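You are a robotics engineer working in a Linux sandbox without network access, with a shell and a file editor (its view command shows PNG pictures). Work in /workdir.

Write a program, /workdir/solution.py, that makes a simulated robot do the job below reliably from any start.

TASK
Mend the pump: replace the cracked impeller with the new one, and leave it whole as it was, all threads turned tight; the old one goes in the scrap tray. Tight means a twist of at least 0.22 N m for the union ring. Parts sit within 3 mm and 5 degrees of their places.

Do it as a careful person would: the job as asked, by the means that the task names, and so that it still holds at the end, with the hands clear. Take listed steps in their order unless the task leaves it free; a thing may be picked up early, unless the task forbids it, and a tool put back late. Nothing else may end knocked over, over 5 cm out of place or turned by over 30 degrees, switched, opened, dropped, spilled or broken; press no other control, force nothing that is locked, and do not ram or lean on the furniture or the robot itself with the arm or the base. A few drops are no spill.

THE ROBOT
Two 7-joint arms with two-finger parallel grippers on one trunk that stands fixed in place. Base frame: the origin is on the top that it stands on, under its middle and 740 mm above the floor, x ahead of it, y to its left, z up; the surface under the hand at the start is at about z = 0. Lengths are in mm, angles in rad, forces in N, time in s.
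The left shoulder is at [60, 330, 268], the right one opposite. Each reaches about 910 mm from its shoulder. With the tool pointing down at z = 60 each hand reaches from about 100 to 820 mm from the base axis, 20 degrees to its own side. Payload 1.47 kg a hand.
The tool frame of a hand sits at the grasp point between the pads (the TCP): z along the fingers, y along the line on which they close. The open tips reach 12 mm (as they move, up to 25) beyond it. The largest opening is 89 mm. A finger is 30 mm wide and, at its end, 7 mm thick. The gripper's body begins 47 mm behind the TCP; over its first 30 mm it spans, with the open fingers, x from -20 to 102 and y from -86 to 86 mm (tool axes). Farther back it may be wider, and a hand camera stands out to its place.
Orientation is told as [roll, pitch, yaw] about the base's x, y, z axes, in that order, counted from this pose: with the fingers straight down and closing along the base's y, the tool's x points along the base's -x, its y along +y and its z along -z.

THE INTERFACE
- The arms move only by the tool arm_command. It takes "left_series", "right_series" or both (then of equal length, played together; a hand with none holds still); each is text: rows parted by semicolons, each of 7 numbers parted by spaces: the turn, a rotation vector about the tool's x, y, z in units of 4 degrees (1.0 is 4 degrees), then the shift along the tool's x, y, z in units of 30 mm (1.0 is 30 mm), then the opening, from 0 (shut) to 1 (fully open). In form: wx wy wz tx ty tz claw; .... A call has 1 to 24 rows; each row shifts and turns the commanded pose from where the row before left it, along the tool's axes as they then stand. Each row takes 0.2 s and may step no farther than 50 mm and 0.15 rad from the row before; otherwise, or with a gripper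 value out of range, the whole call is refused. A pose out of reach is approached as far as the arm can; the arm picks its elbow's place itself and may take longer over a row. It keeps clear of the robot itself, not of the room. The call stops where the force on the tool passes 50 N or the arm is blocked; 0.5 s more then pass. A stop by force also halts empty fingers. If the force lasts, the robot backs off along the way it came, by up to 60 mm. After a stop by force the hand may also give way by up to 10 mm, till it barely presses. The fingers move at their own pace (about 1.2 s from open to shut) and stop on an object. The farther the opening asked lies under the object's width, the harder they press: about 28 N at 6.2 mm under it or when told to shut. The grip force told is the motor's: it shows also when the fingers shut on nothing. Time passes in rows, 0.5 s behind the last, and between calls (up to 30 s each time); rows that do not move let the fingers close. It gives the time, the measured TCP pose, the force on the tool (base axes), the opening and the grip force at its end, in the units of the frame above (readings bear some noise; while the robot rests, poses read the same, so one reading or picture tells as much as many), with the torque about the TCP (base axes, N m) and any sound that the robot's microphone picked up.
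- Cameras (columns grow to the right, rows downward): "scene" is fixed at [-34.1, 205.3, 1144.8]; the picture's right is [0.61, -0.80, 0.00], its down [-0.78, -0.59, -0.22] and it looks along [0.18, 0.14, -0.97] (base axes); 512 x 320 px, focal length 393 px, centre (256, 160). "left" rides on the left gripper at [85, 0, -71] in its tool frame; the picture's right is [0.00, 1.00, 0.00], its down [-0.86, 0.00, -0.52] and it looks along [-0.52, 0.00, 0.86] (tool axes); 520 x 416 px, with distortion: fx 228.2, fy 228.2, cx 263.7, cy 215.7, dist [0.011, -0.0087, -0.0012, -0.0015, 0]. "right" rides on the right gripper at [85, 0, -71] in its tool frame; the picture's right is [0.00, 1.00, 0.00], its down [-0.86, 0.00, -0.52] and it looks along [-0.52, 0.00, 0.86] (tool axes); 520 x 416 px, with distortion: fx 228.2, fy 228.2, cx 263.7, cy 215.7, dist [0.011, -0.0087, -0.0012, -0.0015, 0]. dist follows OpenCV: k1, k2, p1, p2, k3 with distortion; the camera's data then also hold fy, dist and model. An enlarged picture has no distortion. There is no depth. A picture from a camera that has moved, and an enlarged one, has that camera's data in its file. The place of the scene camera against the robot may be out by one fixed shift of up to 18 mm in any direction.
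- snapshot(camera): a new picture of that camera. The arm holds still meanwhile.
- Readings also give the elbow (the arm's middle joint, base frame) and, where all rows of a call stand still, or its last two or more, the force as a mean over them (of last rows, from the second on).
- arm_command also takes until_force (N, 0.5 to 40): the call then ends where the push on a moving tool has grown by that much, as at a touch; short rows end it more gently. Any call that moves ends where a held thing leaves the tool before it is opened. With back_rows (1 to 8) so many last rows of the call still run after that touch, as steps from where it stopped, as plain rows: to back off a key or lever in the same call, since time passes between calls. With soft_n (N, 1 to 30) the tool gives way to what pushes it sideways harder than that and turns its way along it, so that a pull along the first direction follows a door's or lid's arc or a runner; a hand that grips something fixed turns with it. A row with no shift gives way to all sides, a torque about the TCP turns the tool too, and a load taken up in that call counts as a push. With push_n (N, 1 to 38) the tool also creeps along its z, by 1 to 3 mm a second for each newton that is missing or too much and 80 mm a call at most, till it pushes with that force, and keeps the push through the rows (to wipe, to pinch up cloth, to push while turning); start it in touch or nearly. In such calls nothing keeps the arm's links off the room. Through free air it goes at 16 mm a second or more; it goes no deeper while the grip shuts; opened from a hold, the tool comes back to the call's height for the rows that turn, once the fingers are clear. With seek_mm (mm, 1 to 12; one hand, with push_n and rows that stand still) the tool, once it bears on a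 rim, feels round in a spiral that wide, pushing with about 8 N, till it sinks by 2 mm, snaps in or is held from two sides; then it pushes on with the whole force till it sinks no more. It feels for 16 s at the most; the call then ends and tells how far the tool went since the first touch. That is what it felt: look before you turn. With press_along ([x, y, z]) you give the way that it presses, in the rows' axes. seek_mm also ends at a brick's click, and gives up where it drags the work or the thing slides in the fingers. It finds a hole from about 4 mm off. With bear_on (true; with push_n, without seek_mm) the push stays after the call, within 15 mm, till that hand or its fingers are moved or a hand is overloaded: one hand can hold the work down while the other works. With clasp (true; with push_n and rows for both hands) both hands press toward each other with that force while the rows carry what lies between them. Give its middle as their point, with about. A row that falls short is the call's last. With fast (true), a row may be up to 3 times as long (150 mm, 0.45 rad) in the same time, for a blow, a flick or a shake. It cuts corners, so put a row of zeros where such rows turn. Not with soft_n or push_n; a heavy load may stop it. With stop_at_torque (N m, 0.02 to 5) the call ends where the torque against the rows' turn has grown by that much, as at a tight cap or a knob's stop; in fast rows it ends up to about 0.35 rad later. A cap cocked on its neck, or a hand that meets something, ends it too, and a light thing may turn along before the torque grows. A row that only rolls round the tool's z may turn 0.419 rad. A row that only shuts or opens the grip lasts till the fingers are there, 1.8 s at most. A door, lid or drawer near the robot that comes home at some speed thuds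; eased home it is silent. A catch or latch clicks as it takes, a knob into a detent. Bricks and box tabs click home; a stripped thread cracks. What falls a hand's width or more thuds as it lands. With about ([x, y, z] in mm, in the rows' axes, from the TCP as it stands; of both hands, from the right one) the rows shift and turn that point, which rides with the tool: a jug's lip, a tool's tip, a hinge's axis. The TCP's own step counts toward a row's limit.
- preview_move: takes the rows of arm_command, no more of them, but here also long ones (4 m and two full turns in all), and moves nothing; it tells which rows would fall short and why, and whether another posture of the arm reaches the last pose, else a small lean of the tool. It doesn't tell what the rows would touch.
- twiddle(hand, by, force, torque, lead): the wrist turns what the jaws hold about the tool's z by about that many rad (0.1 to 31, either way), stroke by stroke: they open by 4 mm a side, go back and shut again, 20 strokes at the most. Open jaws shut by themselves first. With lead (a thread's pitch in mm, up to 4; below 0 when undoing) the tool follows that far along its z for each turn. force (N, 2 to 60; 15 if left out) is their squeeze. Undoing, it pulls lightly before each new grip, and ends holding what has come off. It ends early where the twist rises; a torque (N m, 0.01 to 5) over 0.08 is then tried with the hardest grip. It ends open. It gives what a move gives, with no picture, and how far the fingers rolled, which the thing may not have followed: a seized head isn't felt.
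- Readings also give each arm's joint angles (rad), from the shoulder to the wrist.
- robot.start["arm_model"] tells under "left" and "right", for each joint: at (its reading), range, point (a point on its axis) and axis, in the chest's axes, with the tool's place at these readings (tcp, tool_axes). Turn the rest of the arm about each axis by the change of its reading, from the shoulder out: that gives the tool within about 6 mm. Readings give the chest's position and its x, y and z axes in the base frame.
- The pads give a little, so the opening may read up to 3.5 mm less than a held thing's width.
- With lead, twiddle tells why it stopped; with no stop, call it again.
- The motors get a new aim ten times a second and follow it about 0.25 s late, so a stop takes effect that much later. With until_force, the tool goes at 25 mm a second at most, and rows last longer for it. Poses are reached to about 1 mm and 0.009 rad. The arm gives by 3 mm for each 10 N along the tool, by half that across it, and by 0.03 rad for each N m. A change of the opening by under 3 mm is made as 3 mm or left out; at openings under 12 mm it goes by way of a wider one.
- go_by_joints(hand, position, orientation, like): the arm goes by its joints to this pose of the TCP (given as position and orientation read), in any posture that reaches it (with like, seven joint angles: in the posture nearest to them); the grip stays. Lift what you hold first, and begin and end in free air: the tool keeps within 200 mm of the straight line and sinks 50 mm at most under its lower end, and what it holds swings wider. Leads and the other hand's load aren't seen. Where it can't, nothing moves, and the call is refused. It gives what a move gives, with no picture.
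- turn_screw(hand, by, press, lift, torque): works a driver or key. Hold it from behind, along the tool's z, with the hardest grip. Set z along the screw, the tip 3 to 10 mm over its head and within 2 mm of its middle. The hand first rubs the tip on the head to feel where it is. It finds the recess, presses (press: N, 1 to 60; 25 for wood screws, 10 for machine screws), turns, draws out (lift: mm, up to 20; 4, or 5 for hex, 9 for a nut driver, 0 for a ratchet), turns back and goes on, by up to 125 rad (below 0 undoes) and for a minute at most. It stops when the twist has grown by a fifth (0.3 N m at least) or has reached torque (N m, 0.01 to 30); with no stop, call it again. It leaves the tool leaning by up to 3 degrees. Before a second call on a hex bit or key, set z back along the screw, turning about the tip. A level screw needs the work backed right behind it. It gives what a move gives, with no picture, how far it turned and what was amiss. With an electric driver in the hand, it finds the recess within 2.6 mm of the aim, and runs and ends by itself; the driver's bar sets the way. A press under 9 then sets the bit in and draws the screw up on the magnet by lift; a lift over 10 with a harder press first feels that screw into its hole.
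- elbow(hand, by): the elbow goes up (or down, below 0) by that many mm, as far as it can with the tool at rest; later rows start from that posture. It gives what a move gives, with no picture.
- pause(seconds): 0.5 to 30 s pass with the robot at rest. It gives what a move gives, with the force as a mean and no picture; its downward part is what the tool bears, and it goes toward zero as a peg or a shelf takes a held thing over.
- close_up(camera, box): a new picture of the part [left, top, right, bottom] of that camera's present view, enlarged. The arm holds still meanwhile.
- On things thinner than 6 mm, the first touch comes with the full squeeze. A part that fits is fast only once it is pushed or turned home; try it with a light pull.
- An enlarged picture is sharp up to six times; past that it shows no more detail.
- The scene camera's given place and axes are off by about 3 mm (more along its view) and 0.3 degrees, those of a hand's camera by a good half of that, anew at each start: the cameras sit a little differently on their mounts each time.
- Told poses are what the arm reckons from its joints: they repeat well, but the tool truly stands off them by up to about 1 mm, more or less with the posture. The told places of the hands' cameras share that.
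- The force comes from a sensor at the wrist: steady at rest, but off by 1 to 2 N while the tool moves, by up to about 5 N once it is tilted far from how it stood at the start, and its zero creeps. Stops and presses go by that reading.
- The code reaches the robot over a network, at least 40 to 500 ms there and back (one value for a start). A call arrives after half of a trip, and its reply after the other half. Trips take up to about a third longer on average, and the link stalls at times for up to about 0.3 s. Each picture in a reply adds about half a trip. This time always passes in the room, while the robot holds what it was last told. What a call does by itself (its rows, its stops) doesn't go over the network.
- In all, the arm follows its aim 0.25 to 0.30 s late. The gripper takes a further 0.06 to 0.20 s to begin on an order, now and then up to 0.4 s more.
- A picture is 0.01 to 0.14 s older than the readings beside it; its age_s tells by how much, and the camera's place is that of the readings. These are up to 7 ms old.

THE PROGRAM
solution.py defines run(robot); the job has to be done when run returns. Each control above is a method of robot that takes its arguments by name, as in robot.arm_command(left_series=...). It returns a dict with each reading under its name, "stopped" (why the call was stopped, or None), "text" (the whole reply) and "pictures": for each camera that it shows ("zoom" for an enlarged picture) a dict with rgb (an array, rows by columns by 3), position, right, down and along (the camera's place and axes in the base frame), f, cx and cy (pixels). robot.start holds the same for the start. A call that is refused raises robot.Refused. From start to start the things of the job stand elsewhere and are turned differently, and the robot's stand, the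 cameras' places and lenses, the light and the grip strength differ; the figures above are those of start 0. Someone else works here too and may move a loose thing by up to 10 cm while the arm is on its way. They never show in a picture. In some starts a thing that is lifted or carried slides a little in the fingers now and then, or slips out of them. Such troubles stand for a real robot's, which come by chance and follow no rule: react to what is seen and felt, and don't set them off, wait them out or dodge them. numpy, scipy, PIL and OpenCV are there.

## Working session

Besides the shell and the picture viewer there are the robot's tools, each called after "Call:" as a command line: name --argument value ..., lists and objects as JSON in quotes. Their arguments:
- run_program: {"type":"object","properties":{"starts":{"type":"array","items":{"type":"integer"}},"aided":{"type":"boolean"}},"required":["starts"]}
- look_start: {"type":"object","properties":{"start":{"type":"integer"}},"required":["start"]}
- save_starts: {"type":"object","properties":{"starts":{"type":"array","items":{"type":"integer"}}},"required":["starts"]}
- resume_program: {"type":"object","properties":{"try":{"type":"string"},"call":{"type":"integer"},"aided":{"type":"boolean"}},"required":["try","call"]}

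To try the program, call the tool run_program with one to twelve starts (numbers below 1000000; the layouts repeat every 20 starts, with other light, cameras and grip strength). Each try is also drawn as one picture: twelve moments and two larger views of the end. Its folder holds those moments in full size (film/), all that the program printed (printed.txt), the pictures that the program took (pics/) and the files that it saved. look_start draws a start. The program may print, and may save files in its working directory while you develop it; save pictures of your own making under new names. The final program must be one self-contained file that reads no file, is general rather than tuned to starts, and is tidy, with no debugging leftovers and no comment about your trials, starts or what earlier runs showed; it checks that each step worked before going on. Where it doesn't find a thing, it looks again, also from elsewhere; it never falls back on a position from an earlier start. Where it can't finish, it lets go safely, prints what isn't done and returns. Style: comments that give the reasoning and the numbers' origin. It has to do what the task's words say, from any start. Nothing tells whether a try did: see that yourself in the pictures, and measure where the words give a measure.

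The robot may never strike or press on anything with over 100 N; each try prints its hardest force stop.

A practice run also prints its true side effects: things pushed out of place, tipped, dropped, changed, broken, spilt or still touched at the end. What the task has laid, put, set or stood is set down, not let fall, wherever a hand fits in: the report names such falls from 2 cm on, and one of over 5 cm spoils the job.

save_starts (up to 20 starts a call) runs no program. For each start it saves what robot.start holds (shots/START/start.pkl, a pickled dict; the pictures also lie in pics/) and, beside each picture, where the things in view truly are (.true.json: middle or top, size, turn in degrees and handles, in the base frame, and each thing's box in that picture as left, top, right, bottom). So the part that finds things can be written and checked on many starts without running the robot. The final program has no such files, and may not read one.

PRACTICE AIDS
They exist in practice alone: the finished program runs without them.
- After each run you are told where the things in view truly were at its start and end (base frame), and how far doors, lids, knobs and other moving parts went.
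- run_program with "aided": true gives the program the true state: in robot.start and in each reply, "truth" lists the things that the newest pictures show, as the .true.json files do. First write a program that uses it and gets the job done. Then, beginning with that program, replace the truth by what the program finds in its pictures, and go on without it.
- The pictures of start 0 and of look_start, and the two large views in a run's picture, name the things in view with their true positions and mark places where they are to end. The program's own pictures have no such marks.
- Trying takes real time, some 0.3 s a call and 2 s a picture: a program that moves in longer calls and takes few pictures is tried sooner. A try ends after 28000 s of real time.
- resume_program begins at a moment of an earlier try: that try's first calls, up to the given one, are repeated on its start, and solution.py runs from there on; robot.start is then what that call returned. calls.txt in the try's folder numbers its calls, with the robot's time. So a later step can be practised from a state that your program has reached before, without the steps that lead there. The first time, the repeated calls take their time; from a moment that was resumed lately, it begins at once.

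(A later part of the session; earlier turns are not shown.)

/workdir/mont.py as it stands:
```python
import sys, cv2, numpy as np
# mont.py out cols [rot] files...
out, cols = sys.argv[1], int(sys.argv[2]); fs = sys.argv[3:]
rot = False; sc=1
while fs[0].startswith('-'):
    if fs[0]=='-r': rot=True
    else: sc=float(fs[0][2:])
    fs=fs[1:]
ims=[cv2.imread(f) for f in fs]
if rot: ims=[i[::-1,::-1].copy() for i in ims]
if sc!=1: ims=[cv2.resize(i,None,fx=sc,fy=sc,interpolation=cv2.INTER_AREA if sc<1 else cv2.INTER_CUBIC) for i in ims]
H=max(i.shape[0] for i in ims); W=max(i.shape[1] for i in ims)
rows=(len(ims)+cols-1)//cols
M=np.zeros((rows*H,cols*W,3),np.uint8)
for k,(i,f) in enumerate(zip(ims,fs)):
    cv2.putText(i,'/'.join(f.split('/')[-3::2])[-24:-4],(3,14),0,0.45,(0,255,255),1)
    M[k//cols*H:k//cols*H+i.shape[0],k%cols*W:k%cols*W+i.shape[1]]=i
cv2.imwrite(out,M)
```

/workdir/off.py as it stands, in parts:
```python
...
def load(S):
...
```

```bash
cd /workdir && cat src/debug.py src/x_drop.py src/x_apart.py build.py ed.py lg.py; ls runs/023_start12 runs/023_start3; cat runs/023_start3/log.txt | tail -32
```

```text
# ---- practice only
import os, pickle
np.set_printoptions(precision=2, suppress=True, linewidth=220)
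LOG, TRUTH, CLOCK, COUNT = [], {}, [0, 0], [0]
NAMES = {'cover': 'pump cover'}
def note(*a):
    LOG.append(f'{CLOCK[1]:3d} {CLOCK[0]:5.0f} ' + ' '.join(f'{x:.2f}' if isinstance(x, (float, np.floating)) else str(x) for x in a))
    open('log.txt', 'a').write(LOG[-1] + '\n')
def watch(arms, control, arguments, reply):
    CLOCK[0] = reply.get('time', CLOCK[0]); CLOCK[1] += 1
    for t in reply.get('truth', []):
        TRUTH[t['name']] = t
    if 'left_position' in reply:
        h = arguments.get('hand') or ('left' if 'left_series' in arguments else 'right')
        rows = np.array([[float(v) for v in r.split()] for r in arguments.get(h + '_series', '0 0 0 0 0 0 0').split(';')])
        opts = {k: v for k, v in arguments.items() if not k.endswith('series') and k not in ('hand', 'position', 'orientation', 'like')}
        f = lambda v, n=1: ' '.join(f'{x:.{n}f}' for x in v)
        open('trace.txt', 'a').write(f"{CLOCK[1]:3d} {CLOCK[0]:5.1f} {control[:3]} {h[0]} n{len(rows)} [{f(rows[:, :3].sum(0) * 4)} | {f(rows[:, 3:6].sum(0) * 30)}] {opts or ''} p {f(arms.place(h))} o {f(np.degrees(arms.read(h, 'orientation')))} F {f(arms.read(h, 'wrist_force'))} T {f(arms.read(h, 'wrist_torque'), 2)} w {arms.read(h, 'grip_width'):.1f} g {arms.read(h, 'gripper_force'):.0f} q {f(arms.joints(h), 2)} {'STOP' if reply['stopped'] else ''}\n")
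    extra = [x for x in reply.get('text', '').split('\n') if x and not x.startswith(('left_', 'right_', 'head pan', 'chest', 'time', 'left joints', 'right joints', 'truth'))]
    extra = [x for x in extra if 'changed by as much' not in x and 'grew by the amount asked' not in x]
    if extra and control not in ('snapshot', 'close_up'):
        note('   >', control, [x[:170] for x in extra])
def off(part, xy):
    t = TRUTH.get(NAMES.get(part.name, part.name))
    return t and (np.array(xy) - t['centre'][:2], t['tilt'])
def true_in_hand(arms, hand):
    part = arms.held[hand]; t = part and TRUTH.get(NAMES.get(part.name, part.name))
    return t and (arms.axes(hand).T @ (t['centre'] - arms.place(hand)) - [0, 0, part.grip - part.height / 2], t['tilt'])
def keep(view, tag, part=None, foot=None, axis=UP):
    COUNT[0] += 1; name = f'k{COUNT[0]:02d}{tag}'
    im = view.rgb[:, :, ::-1].clip(0, 255).astype(np.uint8).copy()
    pickle.dump(dict(rgb=im[:, :, ::-1], position=view.eye, right=view.axes[0], down=view.axes[1], along=view.axes[2], f=view.f,
                     cx=view.centre[0], cy=view.centre[1], part=part and part.name, foot=foot, axis=axis,
                     truth=part and TRUTH.get(NAMES.get(part.name, part.name))), open(name + '.pkl', 'wb'))
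    if part is not None:
        cv2.drawContours(im, cv2.findContours(np.uint8(part.silhouette(view, foot, axis) > .5), cv2.RETR_LIST, cv2.CHAIN_APPROX_NONE)[0], -1, (255, 0, 255), 1)
    cv2.imwrite(name + '.jpg', im[::-1, ::-1])
    return name
def finish(mender):
    print('calls', CLOCK[1], 'time', CLOCK[0])
def checkpoint(m, name):
    a = m.arms
    state = dict(room={k: v for k, v in vars(a.room).items() if k not in ('views', 'bare_masks')}, parts=[vars(p) for p in m.parts],
                 mender={k: v for k, v in vars(m).items() if k not in ('arms', 'parts', 'ring', 'cover', 'old', 'new')},
                 arms=dict(claw=a.claw, aim=a.aim, tint=a.tint, state=dict(a.state, pictures={})), held={h: p and p.name for h, p in a.held.items()},
                 start=a.robot.start, call=CLOCK[1])
    import gzip
    pickle.dump(state, gzip.open(f'cp_{name}_{CLOCK[1]}.gz', 'wb', 1))
class Proxy:
    def __init__(self, robot, start): self._robot, self.start = robot, start
    def __getattr__(self, name): return getattr(self._robot, name)
def restore(robot, path):
    import gzip, glob
    s = pickle.load(gzip.open(glob.glob(path)[0]))
    m = Mender(Proxy(robot, s['start'])); a = m.arms
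    a.room = Room.__new__(Room); vars(a.room).update(s['room']); vars(m).update(s['mender']); vars(a).update(s['arms'])
    for p, v in zip(m.parts, s['parts']):
        vars(p).update({k: v[k] for k in ('place', 'posture', 'top', 'standing') if k in v})
    a.held = {h: next((p for p in m.parts if p.name == n), None) for h, n in s['held'].items()}
    CLOCK[1] = s['call']
    return m
def drop(m, hand, h, v, way):
    a = m.arms; part = a.held[hand]
    a.sink(hand, part.grip + h)
    step = a.axes(hand).T @ at(way, 0) * v * 0.2 / 30
    rows = ['0 0 0 %.4f %.4f %.4f %.3f' % (*step, c) for c in [a.claw[hand]] * (2 if v < 150 else 1) + [min(1, part.opening / 89 + .2)] * 2]
    a.held[hand] = None; a.claw[hand] = min(1, part.opening / 89 + .2)
    p0 = a.place(hand)
    a.call('arm_command', **{hand + '_series': '; '.join(rows)}); a.aim[hand] = a.pose(hand)
    a.call('pause', seconds=3); a.rise(hand, 260)
    return p0[:2] + way * v * 0.2 * (len(rows) - 1.5)
def run(robot):
    m = restore(robot, CP); a = m.arms; hand = m.hand
    rng = np.random.default_rng(); H, V = HV[rng.integers(len(HV))]
    for part in (m.old, m.cover, m.ring, m.new):
        m.fetch(hand, part)
        way = unit(np.array(AWAY) - a.place(hand)[:2] + rng.normal(0, 30, 2))
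        p = drop(m, hand, H, V, way)
        name = NAMES.get(part.name, part.name); TRUTH.pop(name, None)
        a.look('scene'); a.look(hand)
        t = TRUTH.get(name)
        print(part.name, H, V, t and (round(apart(t['centre'], p)), t['centre'], t['tilt'], t['yaw'], t['size'], t['foot_top_z']))
        if t and t['centre'][2] > 0:
            xy = np.array(t['centre'][:2]); part.place = xy
            try:
                a.visit(hand, xy, 130, 40); a.move(hand, at(xy, 130))
                keep(a.zoom(hand, np.array(t['centre']), 55), 'd', part, at(xy, 0))
                print('    later', TRUTH[name]['centre'])
            except Trouble as e: print(e)
def run(robot):
    m = Mender(robot)
    m.survey(); m.choose_hand(); checkpoint(m, 'surveyed'); m.unscrew(); checkpoint(m, 'ring')
    m.put_aside(m.hand, [m.hand]); m.take_out(m.cover); checkpoint(m, 'cover'); m.put_aside(m.hand, [m.hand]); m.take_out(m.old); checkpoint(m, 'old')
    m.put_aside(m.hand, [m.hand]); checkpoint(m, 'apart')
    print(TRUTH['new impeller'], TRUTH['pump cover'], TRUTH['union ring'])
    print(os.path.exists('/workdir/build.py'), os.getcwd())
import glob,sys
final='final' in sys.argv
src=''.join(open(f).read() for f in sorted(glob.glob('/workdir/src/p[1-9]*.py')))
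if final: src=''.join(l for l in src.splitlines(True) if not l.rstrip().endswith('#D'))
else:
    src+=open('/workdir/src/debug.py').read()
    for a in sys.argv[1:]:
        src+='\n'+(open(a).read() if a.endswith('.py') else a)+'\n'
compile(src,'solution.py','exec'); open('/workdir/solution.py','w').write(src); print(len(src.splitlines()),'lines')
def sub(f,a,b):
    f='/workdir/src/'+f; s=open(f).read(); assert s.count(a)==1,(f,a,s.count(a)); open(f,'w').write(s.replace(a,b))
def span(f,a,b,new):
    """replace from the start of a up to the start of b"""
    f='/workdir/src/'+f; s=open(f).read(); assert s.count(a)==1,(f,a,s.count(a)); i=s.index(a); j=s.index(b,i+1) if b else len(s); open(f,'w').write(s[:i]+new+s[j:])
import sys,glob,re
# lg.py first_run_number [regex to keep | -regex to drop]
n=sys.argv[1].split('-'); pat=sys.argv[2] if len(sys.argv)>2 else '-undo|screw|visit|pull'
for d in sorted(glob.glob('runs/*')):
    k=int(d[5:8])
    if int(n[0])<=k<=int(n[-1]):
        try: L=open(d+'/log.txt').read().splitlines()
        except FileNotFoundError: L=[]
        L=[l for l in L if (not re.search(pat[1:],l) if pat[0]=='-' else re.search(pat,l))]
        if L: print('==',d)
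        for l in L: print(re.sub(r' +',' ',l.replace('array',''))[:int(sys.argv[3]) if len(sys.argv)>3 else 170])
runs/023_start12:
calls.txt
cp_held_cov_113.gz
cp_held_cra_140.gz
cp_held_uni_84.gz
film
film.png
k01m.jpg
k01m.pkl
k02m.jpg
k02m.pkl
k03l.jpg
k03l.pkl
k04l.jpg
k04l.pkl
k05l.jpg
k05l.pkl
k06l.jpg
k06l.pkl
log.txt
pics
printed.txt
solution.py
trace.txt

runs/023_start3:
calls.txt
cp_held_cov_111.gz
cp_held_cov_249.gz
cp_held_cra_137.gz
cp_held_new_218.gz
cp_held_uni_281.gz
cp_held_uni_84.gz
film
film.png
k01m.jpg
k01m.pkl
k02m.jpg
k02m.pkl
k03l.jpg
k03l.pkl
k04l.jpg
k04l.pkl
k05l.jpg
k05l.pkl
k06l.jpg
k06l.pkl
k07m.jpg
k07m.pkl
k08m.jpg
k08m.pkl
k09m.jpg
k09m.pkl
k10m.jpg
k10m.pkl
log.txt
pics
printed.txt
solution.py
trace.txt
224   344 in hand (array([ 0.15, -0.53,  0.1 ]), 1)
228   352 lower new impeller [ 0.24 -0.08 13.4 ] [ 0.5  0.1 -0.1]
229   355 pushed -1.30 [-1.7  2.6 29.4]
237   366 feel new impeller 150.30 -0.70
238   367 sits new impeller 0.10
240   370 visit left [400.6 280.3] slack 52.00 [-0.3  -0.06  0.45  2.7   0.06  0.5  -0.94] 2
243   374 measure cover [400.01 280.42] 0.91 off (array([-0.99,  0.42]), 0) k09m
249   383 visit left [340.06  99.98] slack 107.00 [-0.22 -0.32  0.91  2.56  0.35  0.81 -2.2 ] 2
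256   392 in hand (array([ 0.19, -0.05,  0.1 ]), 0)
261   400 lower cover [-0.06 -0.78  0.4 ] [0.2 0.4 0.4]
268   410 feel cover 184.30 -0.70
269   411 sits cover 0.10
271   414 visit left [175.5   9.9] slack 23.00 [-0.34 -0.63  1.71  2.63  1.06  0.73 -0.31] 2
275   420 measure union ring [175.28   9.99] 0.93 off (array([-0.72,  0.99]), 0) k10m
281   429 visit left [340.06  99.98] slack 107.00 [-0.22 -0.32  0.91  2.56  0.35  0.81 -2.2 ] 2
288   438 in hand (array([0.53, 0.42, 0.8 ]), 0)
293   446 lower union ring [0.44 0.42 0.4 ] [0.  0.4 0.5]
298   454 screw 2.75 [339.5 100.1 133.3] [-0.9  0.8  3. ] [-0.02  0.02  0.04] False
302   462 screw 2.50 [339.4  99.8 132.1] [ 0.2  0.4 -0.1] [-0.03  0.    0.02] False
306   468 screw 2.25 [340. 100. 131.] [-0.1  0.5  0.1] [-0.06  0.02  0.  ] False
310   476 screw 2.00 [339.8  99.9 130.5] [-0.1  0.6  0.3] [-0.01 -0.01  0.01] False
314   483 screw 1.75 [339.3  99.7 129.2] [-3.2 -1.3  0.6] [-0.04  0.01  0.05] False
318   490 screw 1.50 [339.4 100.  128.7] [-0.3  0.1  0.4] [-0.01  0.02  0.04] False
322   497 screw 1.25 [339.6 100.  128. ] [-0.5  0.8  0.3] [-0.03 -0.03  0.02] False
326   504 screw 1.00 [339.9 100.2 127.2] [0.1 0.3 0. ] [-0.03 -0.02  0.  ] False
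330   511 screw 0.75 [339.3  99.9 126.2] [ 0.6 -0.7  0. ] [ 0.02  0.1  -0.03] False
334   518 screw 0.50 [339.2  99.6 125.1] [-2.6  1.8  3.3] [ 0.02 -0.22  0.03] False
338   527 screw 0.25 [339.7  99.8 124.5] [-0.9 -0.8  0.1] [ 0.18 -0.16 -0.02] False
342   536 screw 0.00 [339.3  99.9 124.2] [-0.6 -0.1 -0.3] [-0.7  -0.31 -0.34] True
347   544 over 13.91 [ 0.   -0.04  0.67]
354   554 feel union ring 144.20 0.20
355   555 sits union ring -0.40
```

```bash
cd /workdir && sed -n '/^33[0-9]/p;/^34[0-9]/p' runs/023_start3/trace.txt | cut -c1-190; grep -h "over\|True" runs/01[5-6]*/log.txt | head -20; python mont.py /tmp/m.png 2 runs/023_start12/k0[3-6]l.jpg
```

```text
330 511.0 arm l n8 [0.0 0.0 90.0 | 0.0 0.0 0.6] {'stop_at_torque': 0.15} p 339.3 99.9 126.2 o -0.1 -0.1 29.8 F 0.6 -0.7 0.0 T 0.02 0.10 -0.03 w 56.7 g 28 q -0.18 -0.31 0.87 2.57 0.33 0.80 -2
331 512.3 arm l n1 [0.0 0.0 0.0 | 0.0 0.0 0.0]  p 339.3 99.9 126.1 o -0.1 -0.1 29.9 F 0.0 0.1 0.1 T -0.02 -0.01 0.01 w 73.3 g 0 q -0.18 -0.31 0.87 2.57 0.33 0.80 -2.19 
332 514.2 arm l n6 [0.0 0.0 -90.0 | 0.0 0.0 0.0]  p 339.9 99.8 125.8 o 0.1 -0.2 120.1 F 0.0 0.0 0.0 T 0.00 -0.01 0.01 w 73.3 g 0 q -0.48 -0.48 1.16 2.54 0.57 0.89 -0.80 
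333 515.7 arm l n1 [0.0 0.0 0.0 | 0.0 0.0 0.0]  p 339.9 99.6 126.0 o 0.1 -0.2 119.9 F -0.4 0.1 0.0 T 0.01 0.02 0.02 w 56.7 g 28 q -0.48 -0.48 1.16 2.54 0.57 0.89 -0.80 
334 518.0 arm l n8 [0.0 0.0 90.0 | 0.0 0.0 0.6] {'stop_at_torque': 0.15} p 339.2 99.6 125.1 o 0.1 -0.3 30.0 F -2.6 1.8 3.3 T 0.02 -0.22 0.03 w 56.7 g 28 q -0.19 -0.31 0.88 2.57 0.33 0.80 -2.
335 519.3 arm l n1 [0.0 0.0 0.0 | 0.0 0.0 0.0]  p 340.2 100.1 125.1 o 0.1 -0.3 30.1 F -0.1 0.1 0.0 T 0.00 -0.02 0.01 w 73.3 g 0 q -0.19 -0.31 0.88 2.57 0.33 0.80 -2.18 
336 521.2 arm l n6 [0.0 0.0 -90.0 | 0.0 0.0 0.0]  p 340.0 99.8 125.1 o -0.2 -0.1 120.3 F 0.0 0.0 -0.1 T 0.00 -0.01 0.01 w 73.3 g 0 q -0.47 -0.47 1.15 2.55 0.56 0.89 -0.79 
337 522.8 arm l n1 [0.0 0.0 0.0 | 0.0 0.0 0.0]  p 339.9 99.8 125.2 o -0.1 -0.1 120.2 F -0.4 -0.2 0.3 T -0.03 0.06 0.00 w 56.7 g 28 q -0.47 -0.47 1.15 2.55 0.56 0.89 -0.79 
338 526.7 arm l n16 [0.0 0.0 90.0 | 0.0 0.0 0.6] {'stop_at_torque': 0.15} p 339.7 99.8 124.5 o 0.1 -0.2 30.0 F -0.9 -0.8 0.1 T 0.18 -0.16 -0.02 w 56.7 g 28 q -0.17 -0.30 0.87 2.57 0.32 0.80 
339 528.0 arm l n1 [0.0 0.0 0.0 | 0.0 0.0 0.0]  p 339.7 99.7 125.7 o 0.1 -0.3 30.1 F 0.0 0.0 0.1 T 0.00 0.00 0.01 w 73.3 g 0 q -0.17 -0.30 0.87 2.57 0.32 0.80 -2.17 
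340 529.9 arm l n6 [0.0 0.0 -90.0 | 0.0 0.0 0.0]  p 339.9 99.3 125.2 o 0.0 0.0 120.2 F 0.1 0.1 0.0 T 0.00 0.00 0.01 w 73.3 g 0 q -0.47 -0.47 1.15 2.55 0.56 0.88 -0.79 
341 531.4 arm l n1 [0.0 0.0 0.0 | 0.0 0.0 0.0]  p 340.0 99.5 125.3 o -0.1 0.0 120.0 F -0.3 0.9 0.6 T 0.03 -0.12 -0.02 w 56.7 g 28 q -0.46 -0.47 1.15 2.55 0.56 0.88 -0.79 
342 535.5 arm l n16 [0.0 0.0 90.0 | 0.0 0.0 0.6] {'stop_at_torque': 0.15} p 339.3 99.9 124.2 o 0.0 -0.3 31.1 F -0.6 -0.1 -0.3 T -0.70 -0.31 -0.34 w 56.7 g 28 q -0.16 -0.30 0.86 2.57 0.31 0.7
343 536.9 arm l n1 [0.0 0.0 0.0 | 0.0 0.0 0.0]  p 339.3 99.9 124.1 o 0.0 -0.3 31.2 F 0.0 0.3 0.1 T -0.05 -0.01 0.01 w 73.3 g 0 q -0.16 -0.30 0.86 2.57 0.31 0.79 -2.15 
344 538.8 arm l n6 [0.0 0.0 -88.8 | -0.0 -0.0 -1.8]  p 339.7 100.0 126.3 o -0.3 -0.1 120.4 F 0.0 0.3 0.4 T -0.03 -0.02 0.02 w 73.3 g 0 q -0.44 -0.46 1.13 2.55 0.54 0.87 -0.77 
345 539.7 arm l n1 [-0.3 0.0 0.0 | 0.3 -0.4 0.0]  p 339.6 99.6 125.8 o -0.3 -0.1 120.2 F -0.1 0.1 -0.3 T -0.02 -0.02 0.01 w 73.3 g 0 q -0.44 -0.45 1.13 2.55 0.54 0.87 -0.77 
346 541.2 arm l n1 [0.0 0.0 0.0 | 0.0 0.0 0.0]  p 339.9 99.8 126.0 o -0.3 -0.1 120.2 F 1.7 -0.2 -0.1 T 0.00 -0.48 0.36 w 57.2 g 28 q -0.44 -0.45 1.13 2.55 0.54 0.87 -0.77 
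347 543.9 arm l n10 [0.0 0.0 15.5 | 0.0 0.0 0.0]  p 339.9 99.3 125.8 o -0.1 0.2 106.0 F -0.2 -2.0 -0.1 T 0.00 -0.04 0.67 w 58.0 g 27 q -0.39 -0.41 1.07 2.56 0.49 0.85 -0.98 
348 545.2 arm l n1 [0.0 0.0 0.0 | 0.0 0.0 0.0]  p 339.9 99.3 125.8 o 0.0 0.2 104.9 F 0.2 0.2 0.1 T -0.02 0.02 0.01 w 73.3 g 0 q -0.38 -0.41 1.07 2.56 0.48 0.85 -0.99 
349 546.4 arm l n2 [0.0 0.0 0.0 | 0.0 0.0 -39.0]  p 339.5 99.8 165.4 o -0.1 0.3 104.9 F 0.0 0.2 -0.2 T -0.02 -0.01 0.01 w 73.3 g 0 q -0.34 -0.51 0.98 2.50 0.50 1.00 -1.03 
 94   196 in hand cover [ 5.3  -5.34  4.61] 0.74 true (array([ 0.32,  0.02, -0.7 ]), 0) k04h
 98   209 set down cover [ 0.3  0.8 -0.4] [0.  0.  0.4]
121   226 in hand cover [ 6.41 -7.3   4.54] 0.73 true (array([-0.04, -0.76, -0.8 ]), 0) k04h
125   238 set down cover [-0.1  0.9 -1. ] [-0.1  0.   1. ]
180   332 measure cover [194.87 -23.38] 0.94 off (array([-0.13,  0.62]), 0) k09m
187   341 in hand cover [-2.14 -1.44  2.29] 0.78 true (array([-0.99, -1.27, -0.8 ]), 0) k10h
189   343 in hand cover [-5.85  0.6   7.05] 0.82 true (array([-0.59, -0.73, -1.1 ]), 0) k11h
194   352 lower cover [ 0.08 -0.02 -0.2 ] [-0.4 -0.2  1.7]
280   542 over [-0.34 -0.29  0.02]
 97   201 in hand cover [ 5.81 -7.44  9.03] 0.74 true (array([ 0.21, -0.07,  0.  ]), 0) k04h
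101   214 set down cover [ 0.6 -0.6 -0.2] [0.1 0.4 0.6]
159   338 measure cover [375.95 224.48] 0.94 off (array([-0.05,  0.48]), 0) k10m
166   350 in hand cover [ 0.85 -3.57 -0.81] 0.84 true (array([-0.25, -0.35, -1.1 ]), 0) k11h
168   353 in hand cover [-0.32 -2.81  0.49] 0.82 true (array([-0.12, -1.06, -0.2 ]), 0) k12h
171   360 lower cover [-0.05 -0.15 -0.8 ] [0.  0.1 1. ]
239   510 screw 0.00 [289.6  50.4 127. ] [-1.8  3.1  4.2] [-0.04 -0.14 -0.24] True
240   513 over [-0.08 -0.1   0.95]
244   522 tighten 0.22 [-0.36  0.35 -0.26] True
248   531 tighten 12.77 [-0.02 -0.13 -0.18] True
 96   164 feel cover 184.30 -0.70
```

View /tmp/m.png

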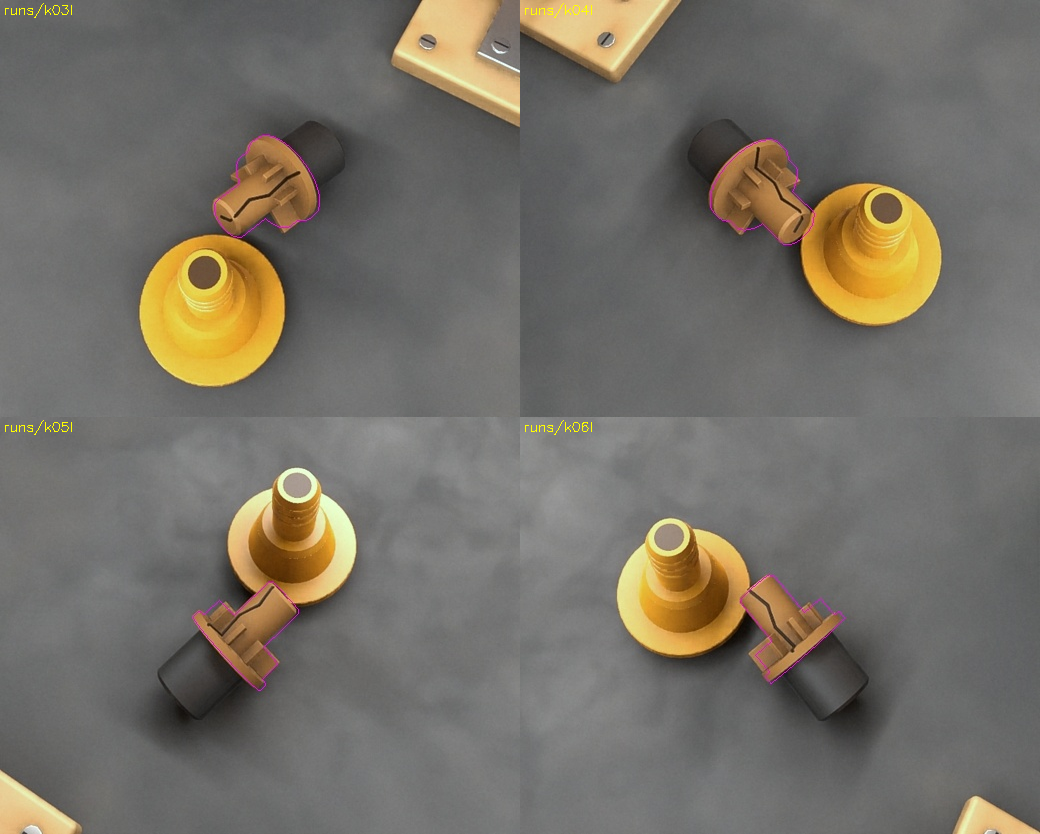

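```bash
cd /workdir && ls runs/023_start12/pics | head -50 | tr '\n' ' '; python - <<'E'
import json,glob
t=json.load(open(sorted(glob.glob('shots/12/pics/*scene*.true.json'))[0]))
for x in (t if isinstance(t,list) else t.get('things',t)): print(x)
E
```

```text
000_left.json 000_left.png 000_right.json 000_right.png 000_scene.json 000_scene.png 001_left.json 001_left.png 003_left.json 003_left.png 006_left.json 006_left.png 008_left.json 008_left.png 009_right.json 009_right.png 012_right.json 012_right.png 014_right.json 014_right.png 017_right.json 017_right.png 018_scene.json 018_scene.png 026_zoom.json 026_zoom.png 028_zoom.json 028_zoom.png 117_left.json 117_left.png 150_left.json 150_left.png 183_left.json 183_left.png 185_left.json 185_left.png 188_left.json 188_left.png 193_left.json 193_left.png 194_scene.json 194_scene.png 196_zoom.json 196_zoom.png 198_zoom.json 198_zoom.png 200_zoom.json 200_zoom.png 202_zoom.json 202_zoom.png {'name': 'new impeller', 'centre': [313.0, 430.0, 24.0], 'size': [32.0, 32.0, 48.0], 'yaw': -3.0, 'tilt': 0, 'foot_top_z': [0.0, 48.0], 'box': [274, 109, 282, 121]}
{'name': 'pump cover', 'centre': [160.0, 200.0, 133.0], 'size': [47.0, 47.0, 54.0], 'yaw': 90.0, 'tilt': 0, 'foot_top_z': [106.0, 160.0], 'box': [204, 99, 214, 112]}
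{'name': 'union ring', 'centre': [160.0, 200.0, 111.0], 'size': [58.0, 58.0, 18.0], 'yaw': 90.0, 'tilt': 0, 'foot_top_z': [102.0, 120.0], 'box': [201, 105, 218, 119]}
{'name': 'scrap', 'top': [445.0, -260.0, 4.0], 'size': [124.0, 84.0], 'yaw': 89.0}
```

View /workdir/runs/023_start12/film.png

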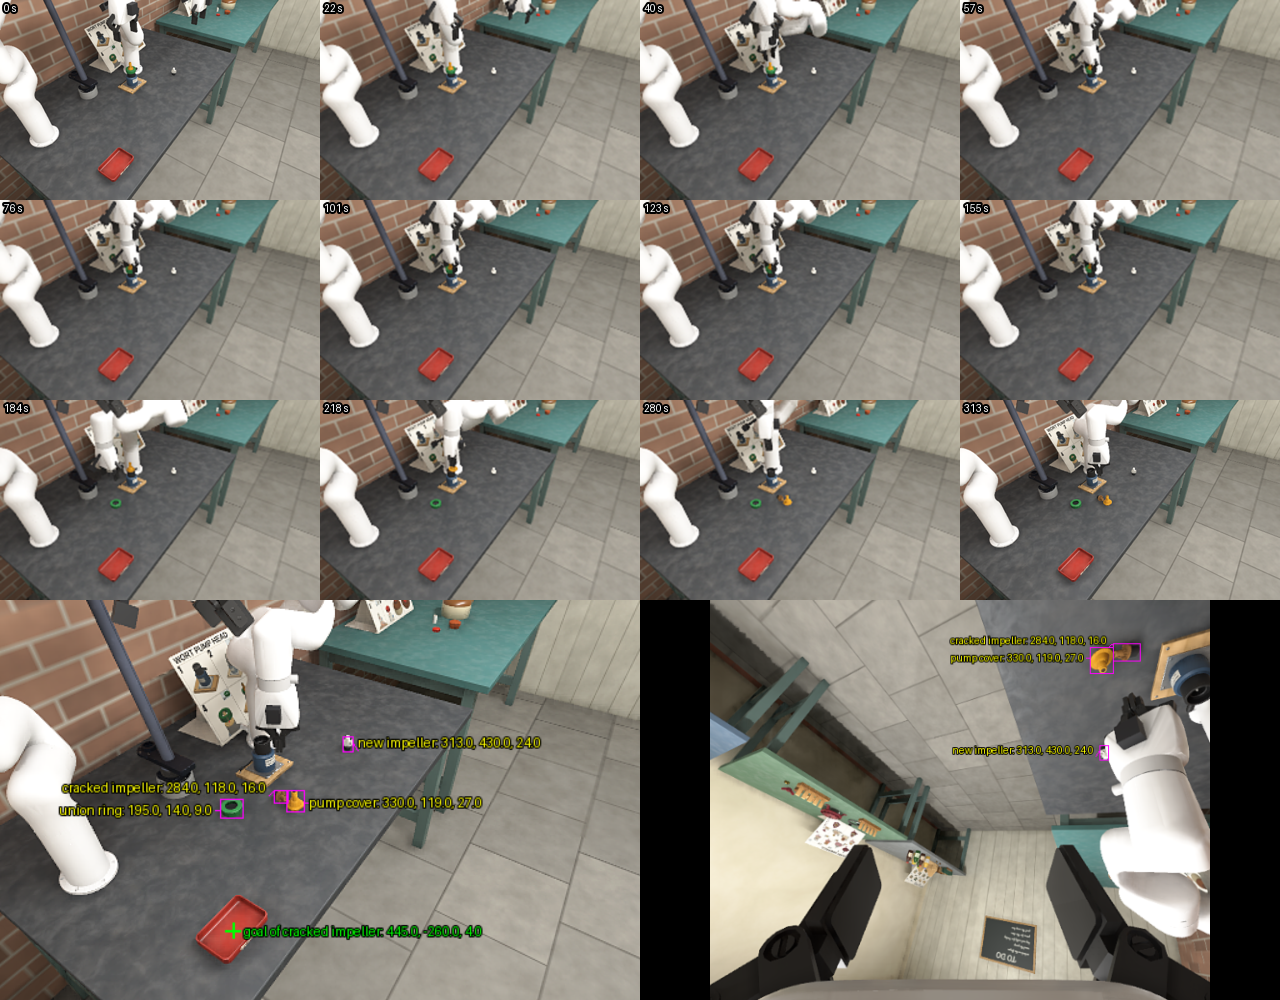

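```bash
cd /workdir && python mont.py /tmp/m.png 3 runs/023_start12/pics/026_zoom.png runs/023_start12/pics/117_left.png runs/023_start12/pics/183_left.png runs/023_start12/pics/185_left.png runs/023_start12/pics/188_left.png runs/023_start12/pics/193_left.png; ls data | head -30
```

```text
sv0.pkl
sv1.pkl
sv10.pkl
sv11.pkl
sv12.pkl
sv13.pkl
sv14.pkl
sv15.pkl
sv16.pkl
sv17.pkl
sv18.pkl
sv19.pkl
sv2.pkl
sv3.pkl
sv4.pkl
sv5.pkl
sv6.pkl
sv7.pkl
sv8.pkl
sv9.pkl
```

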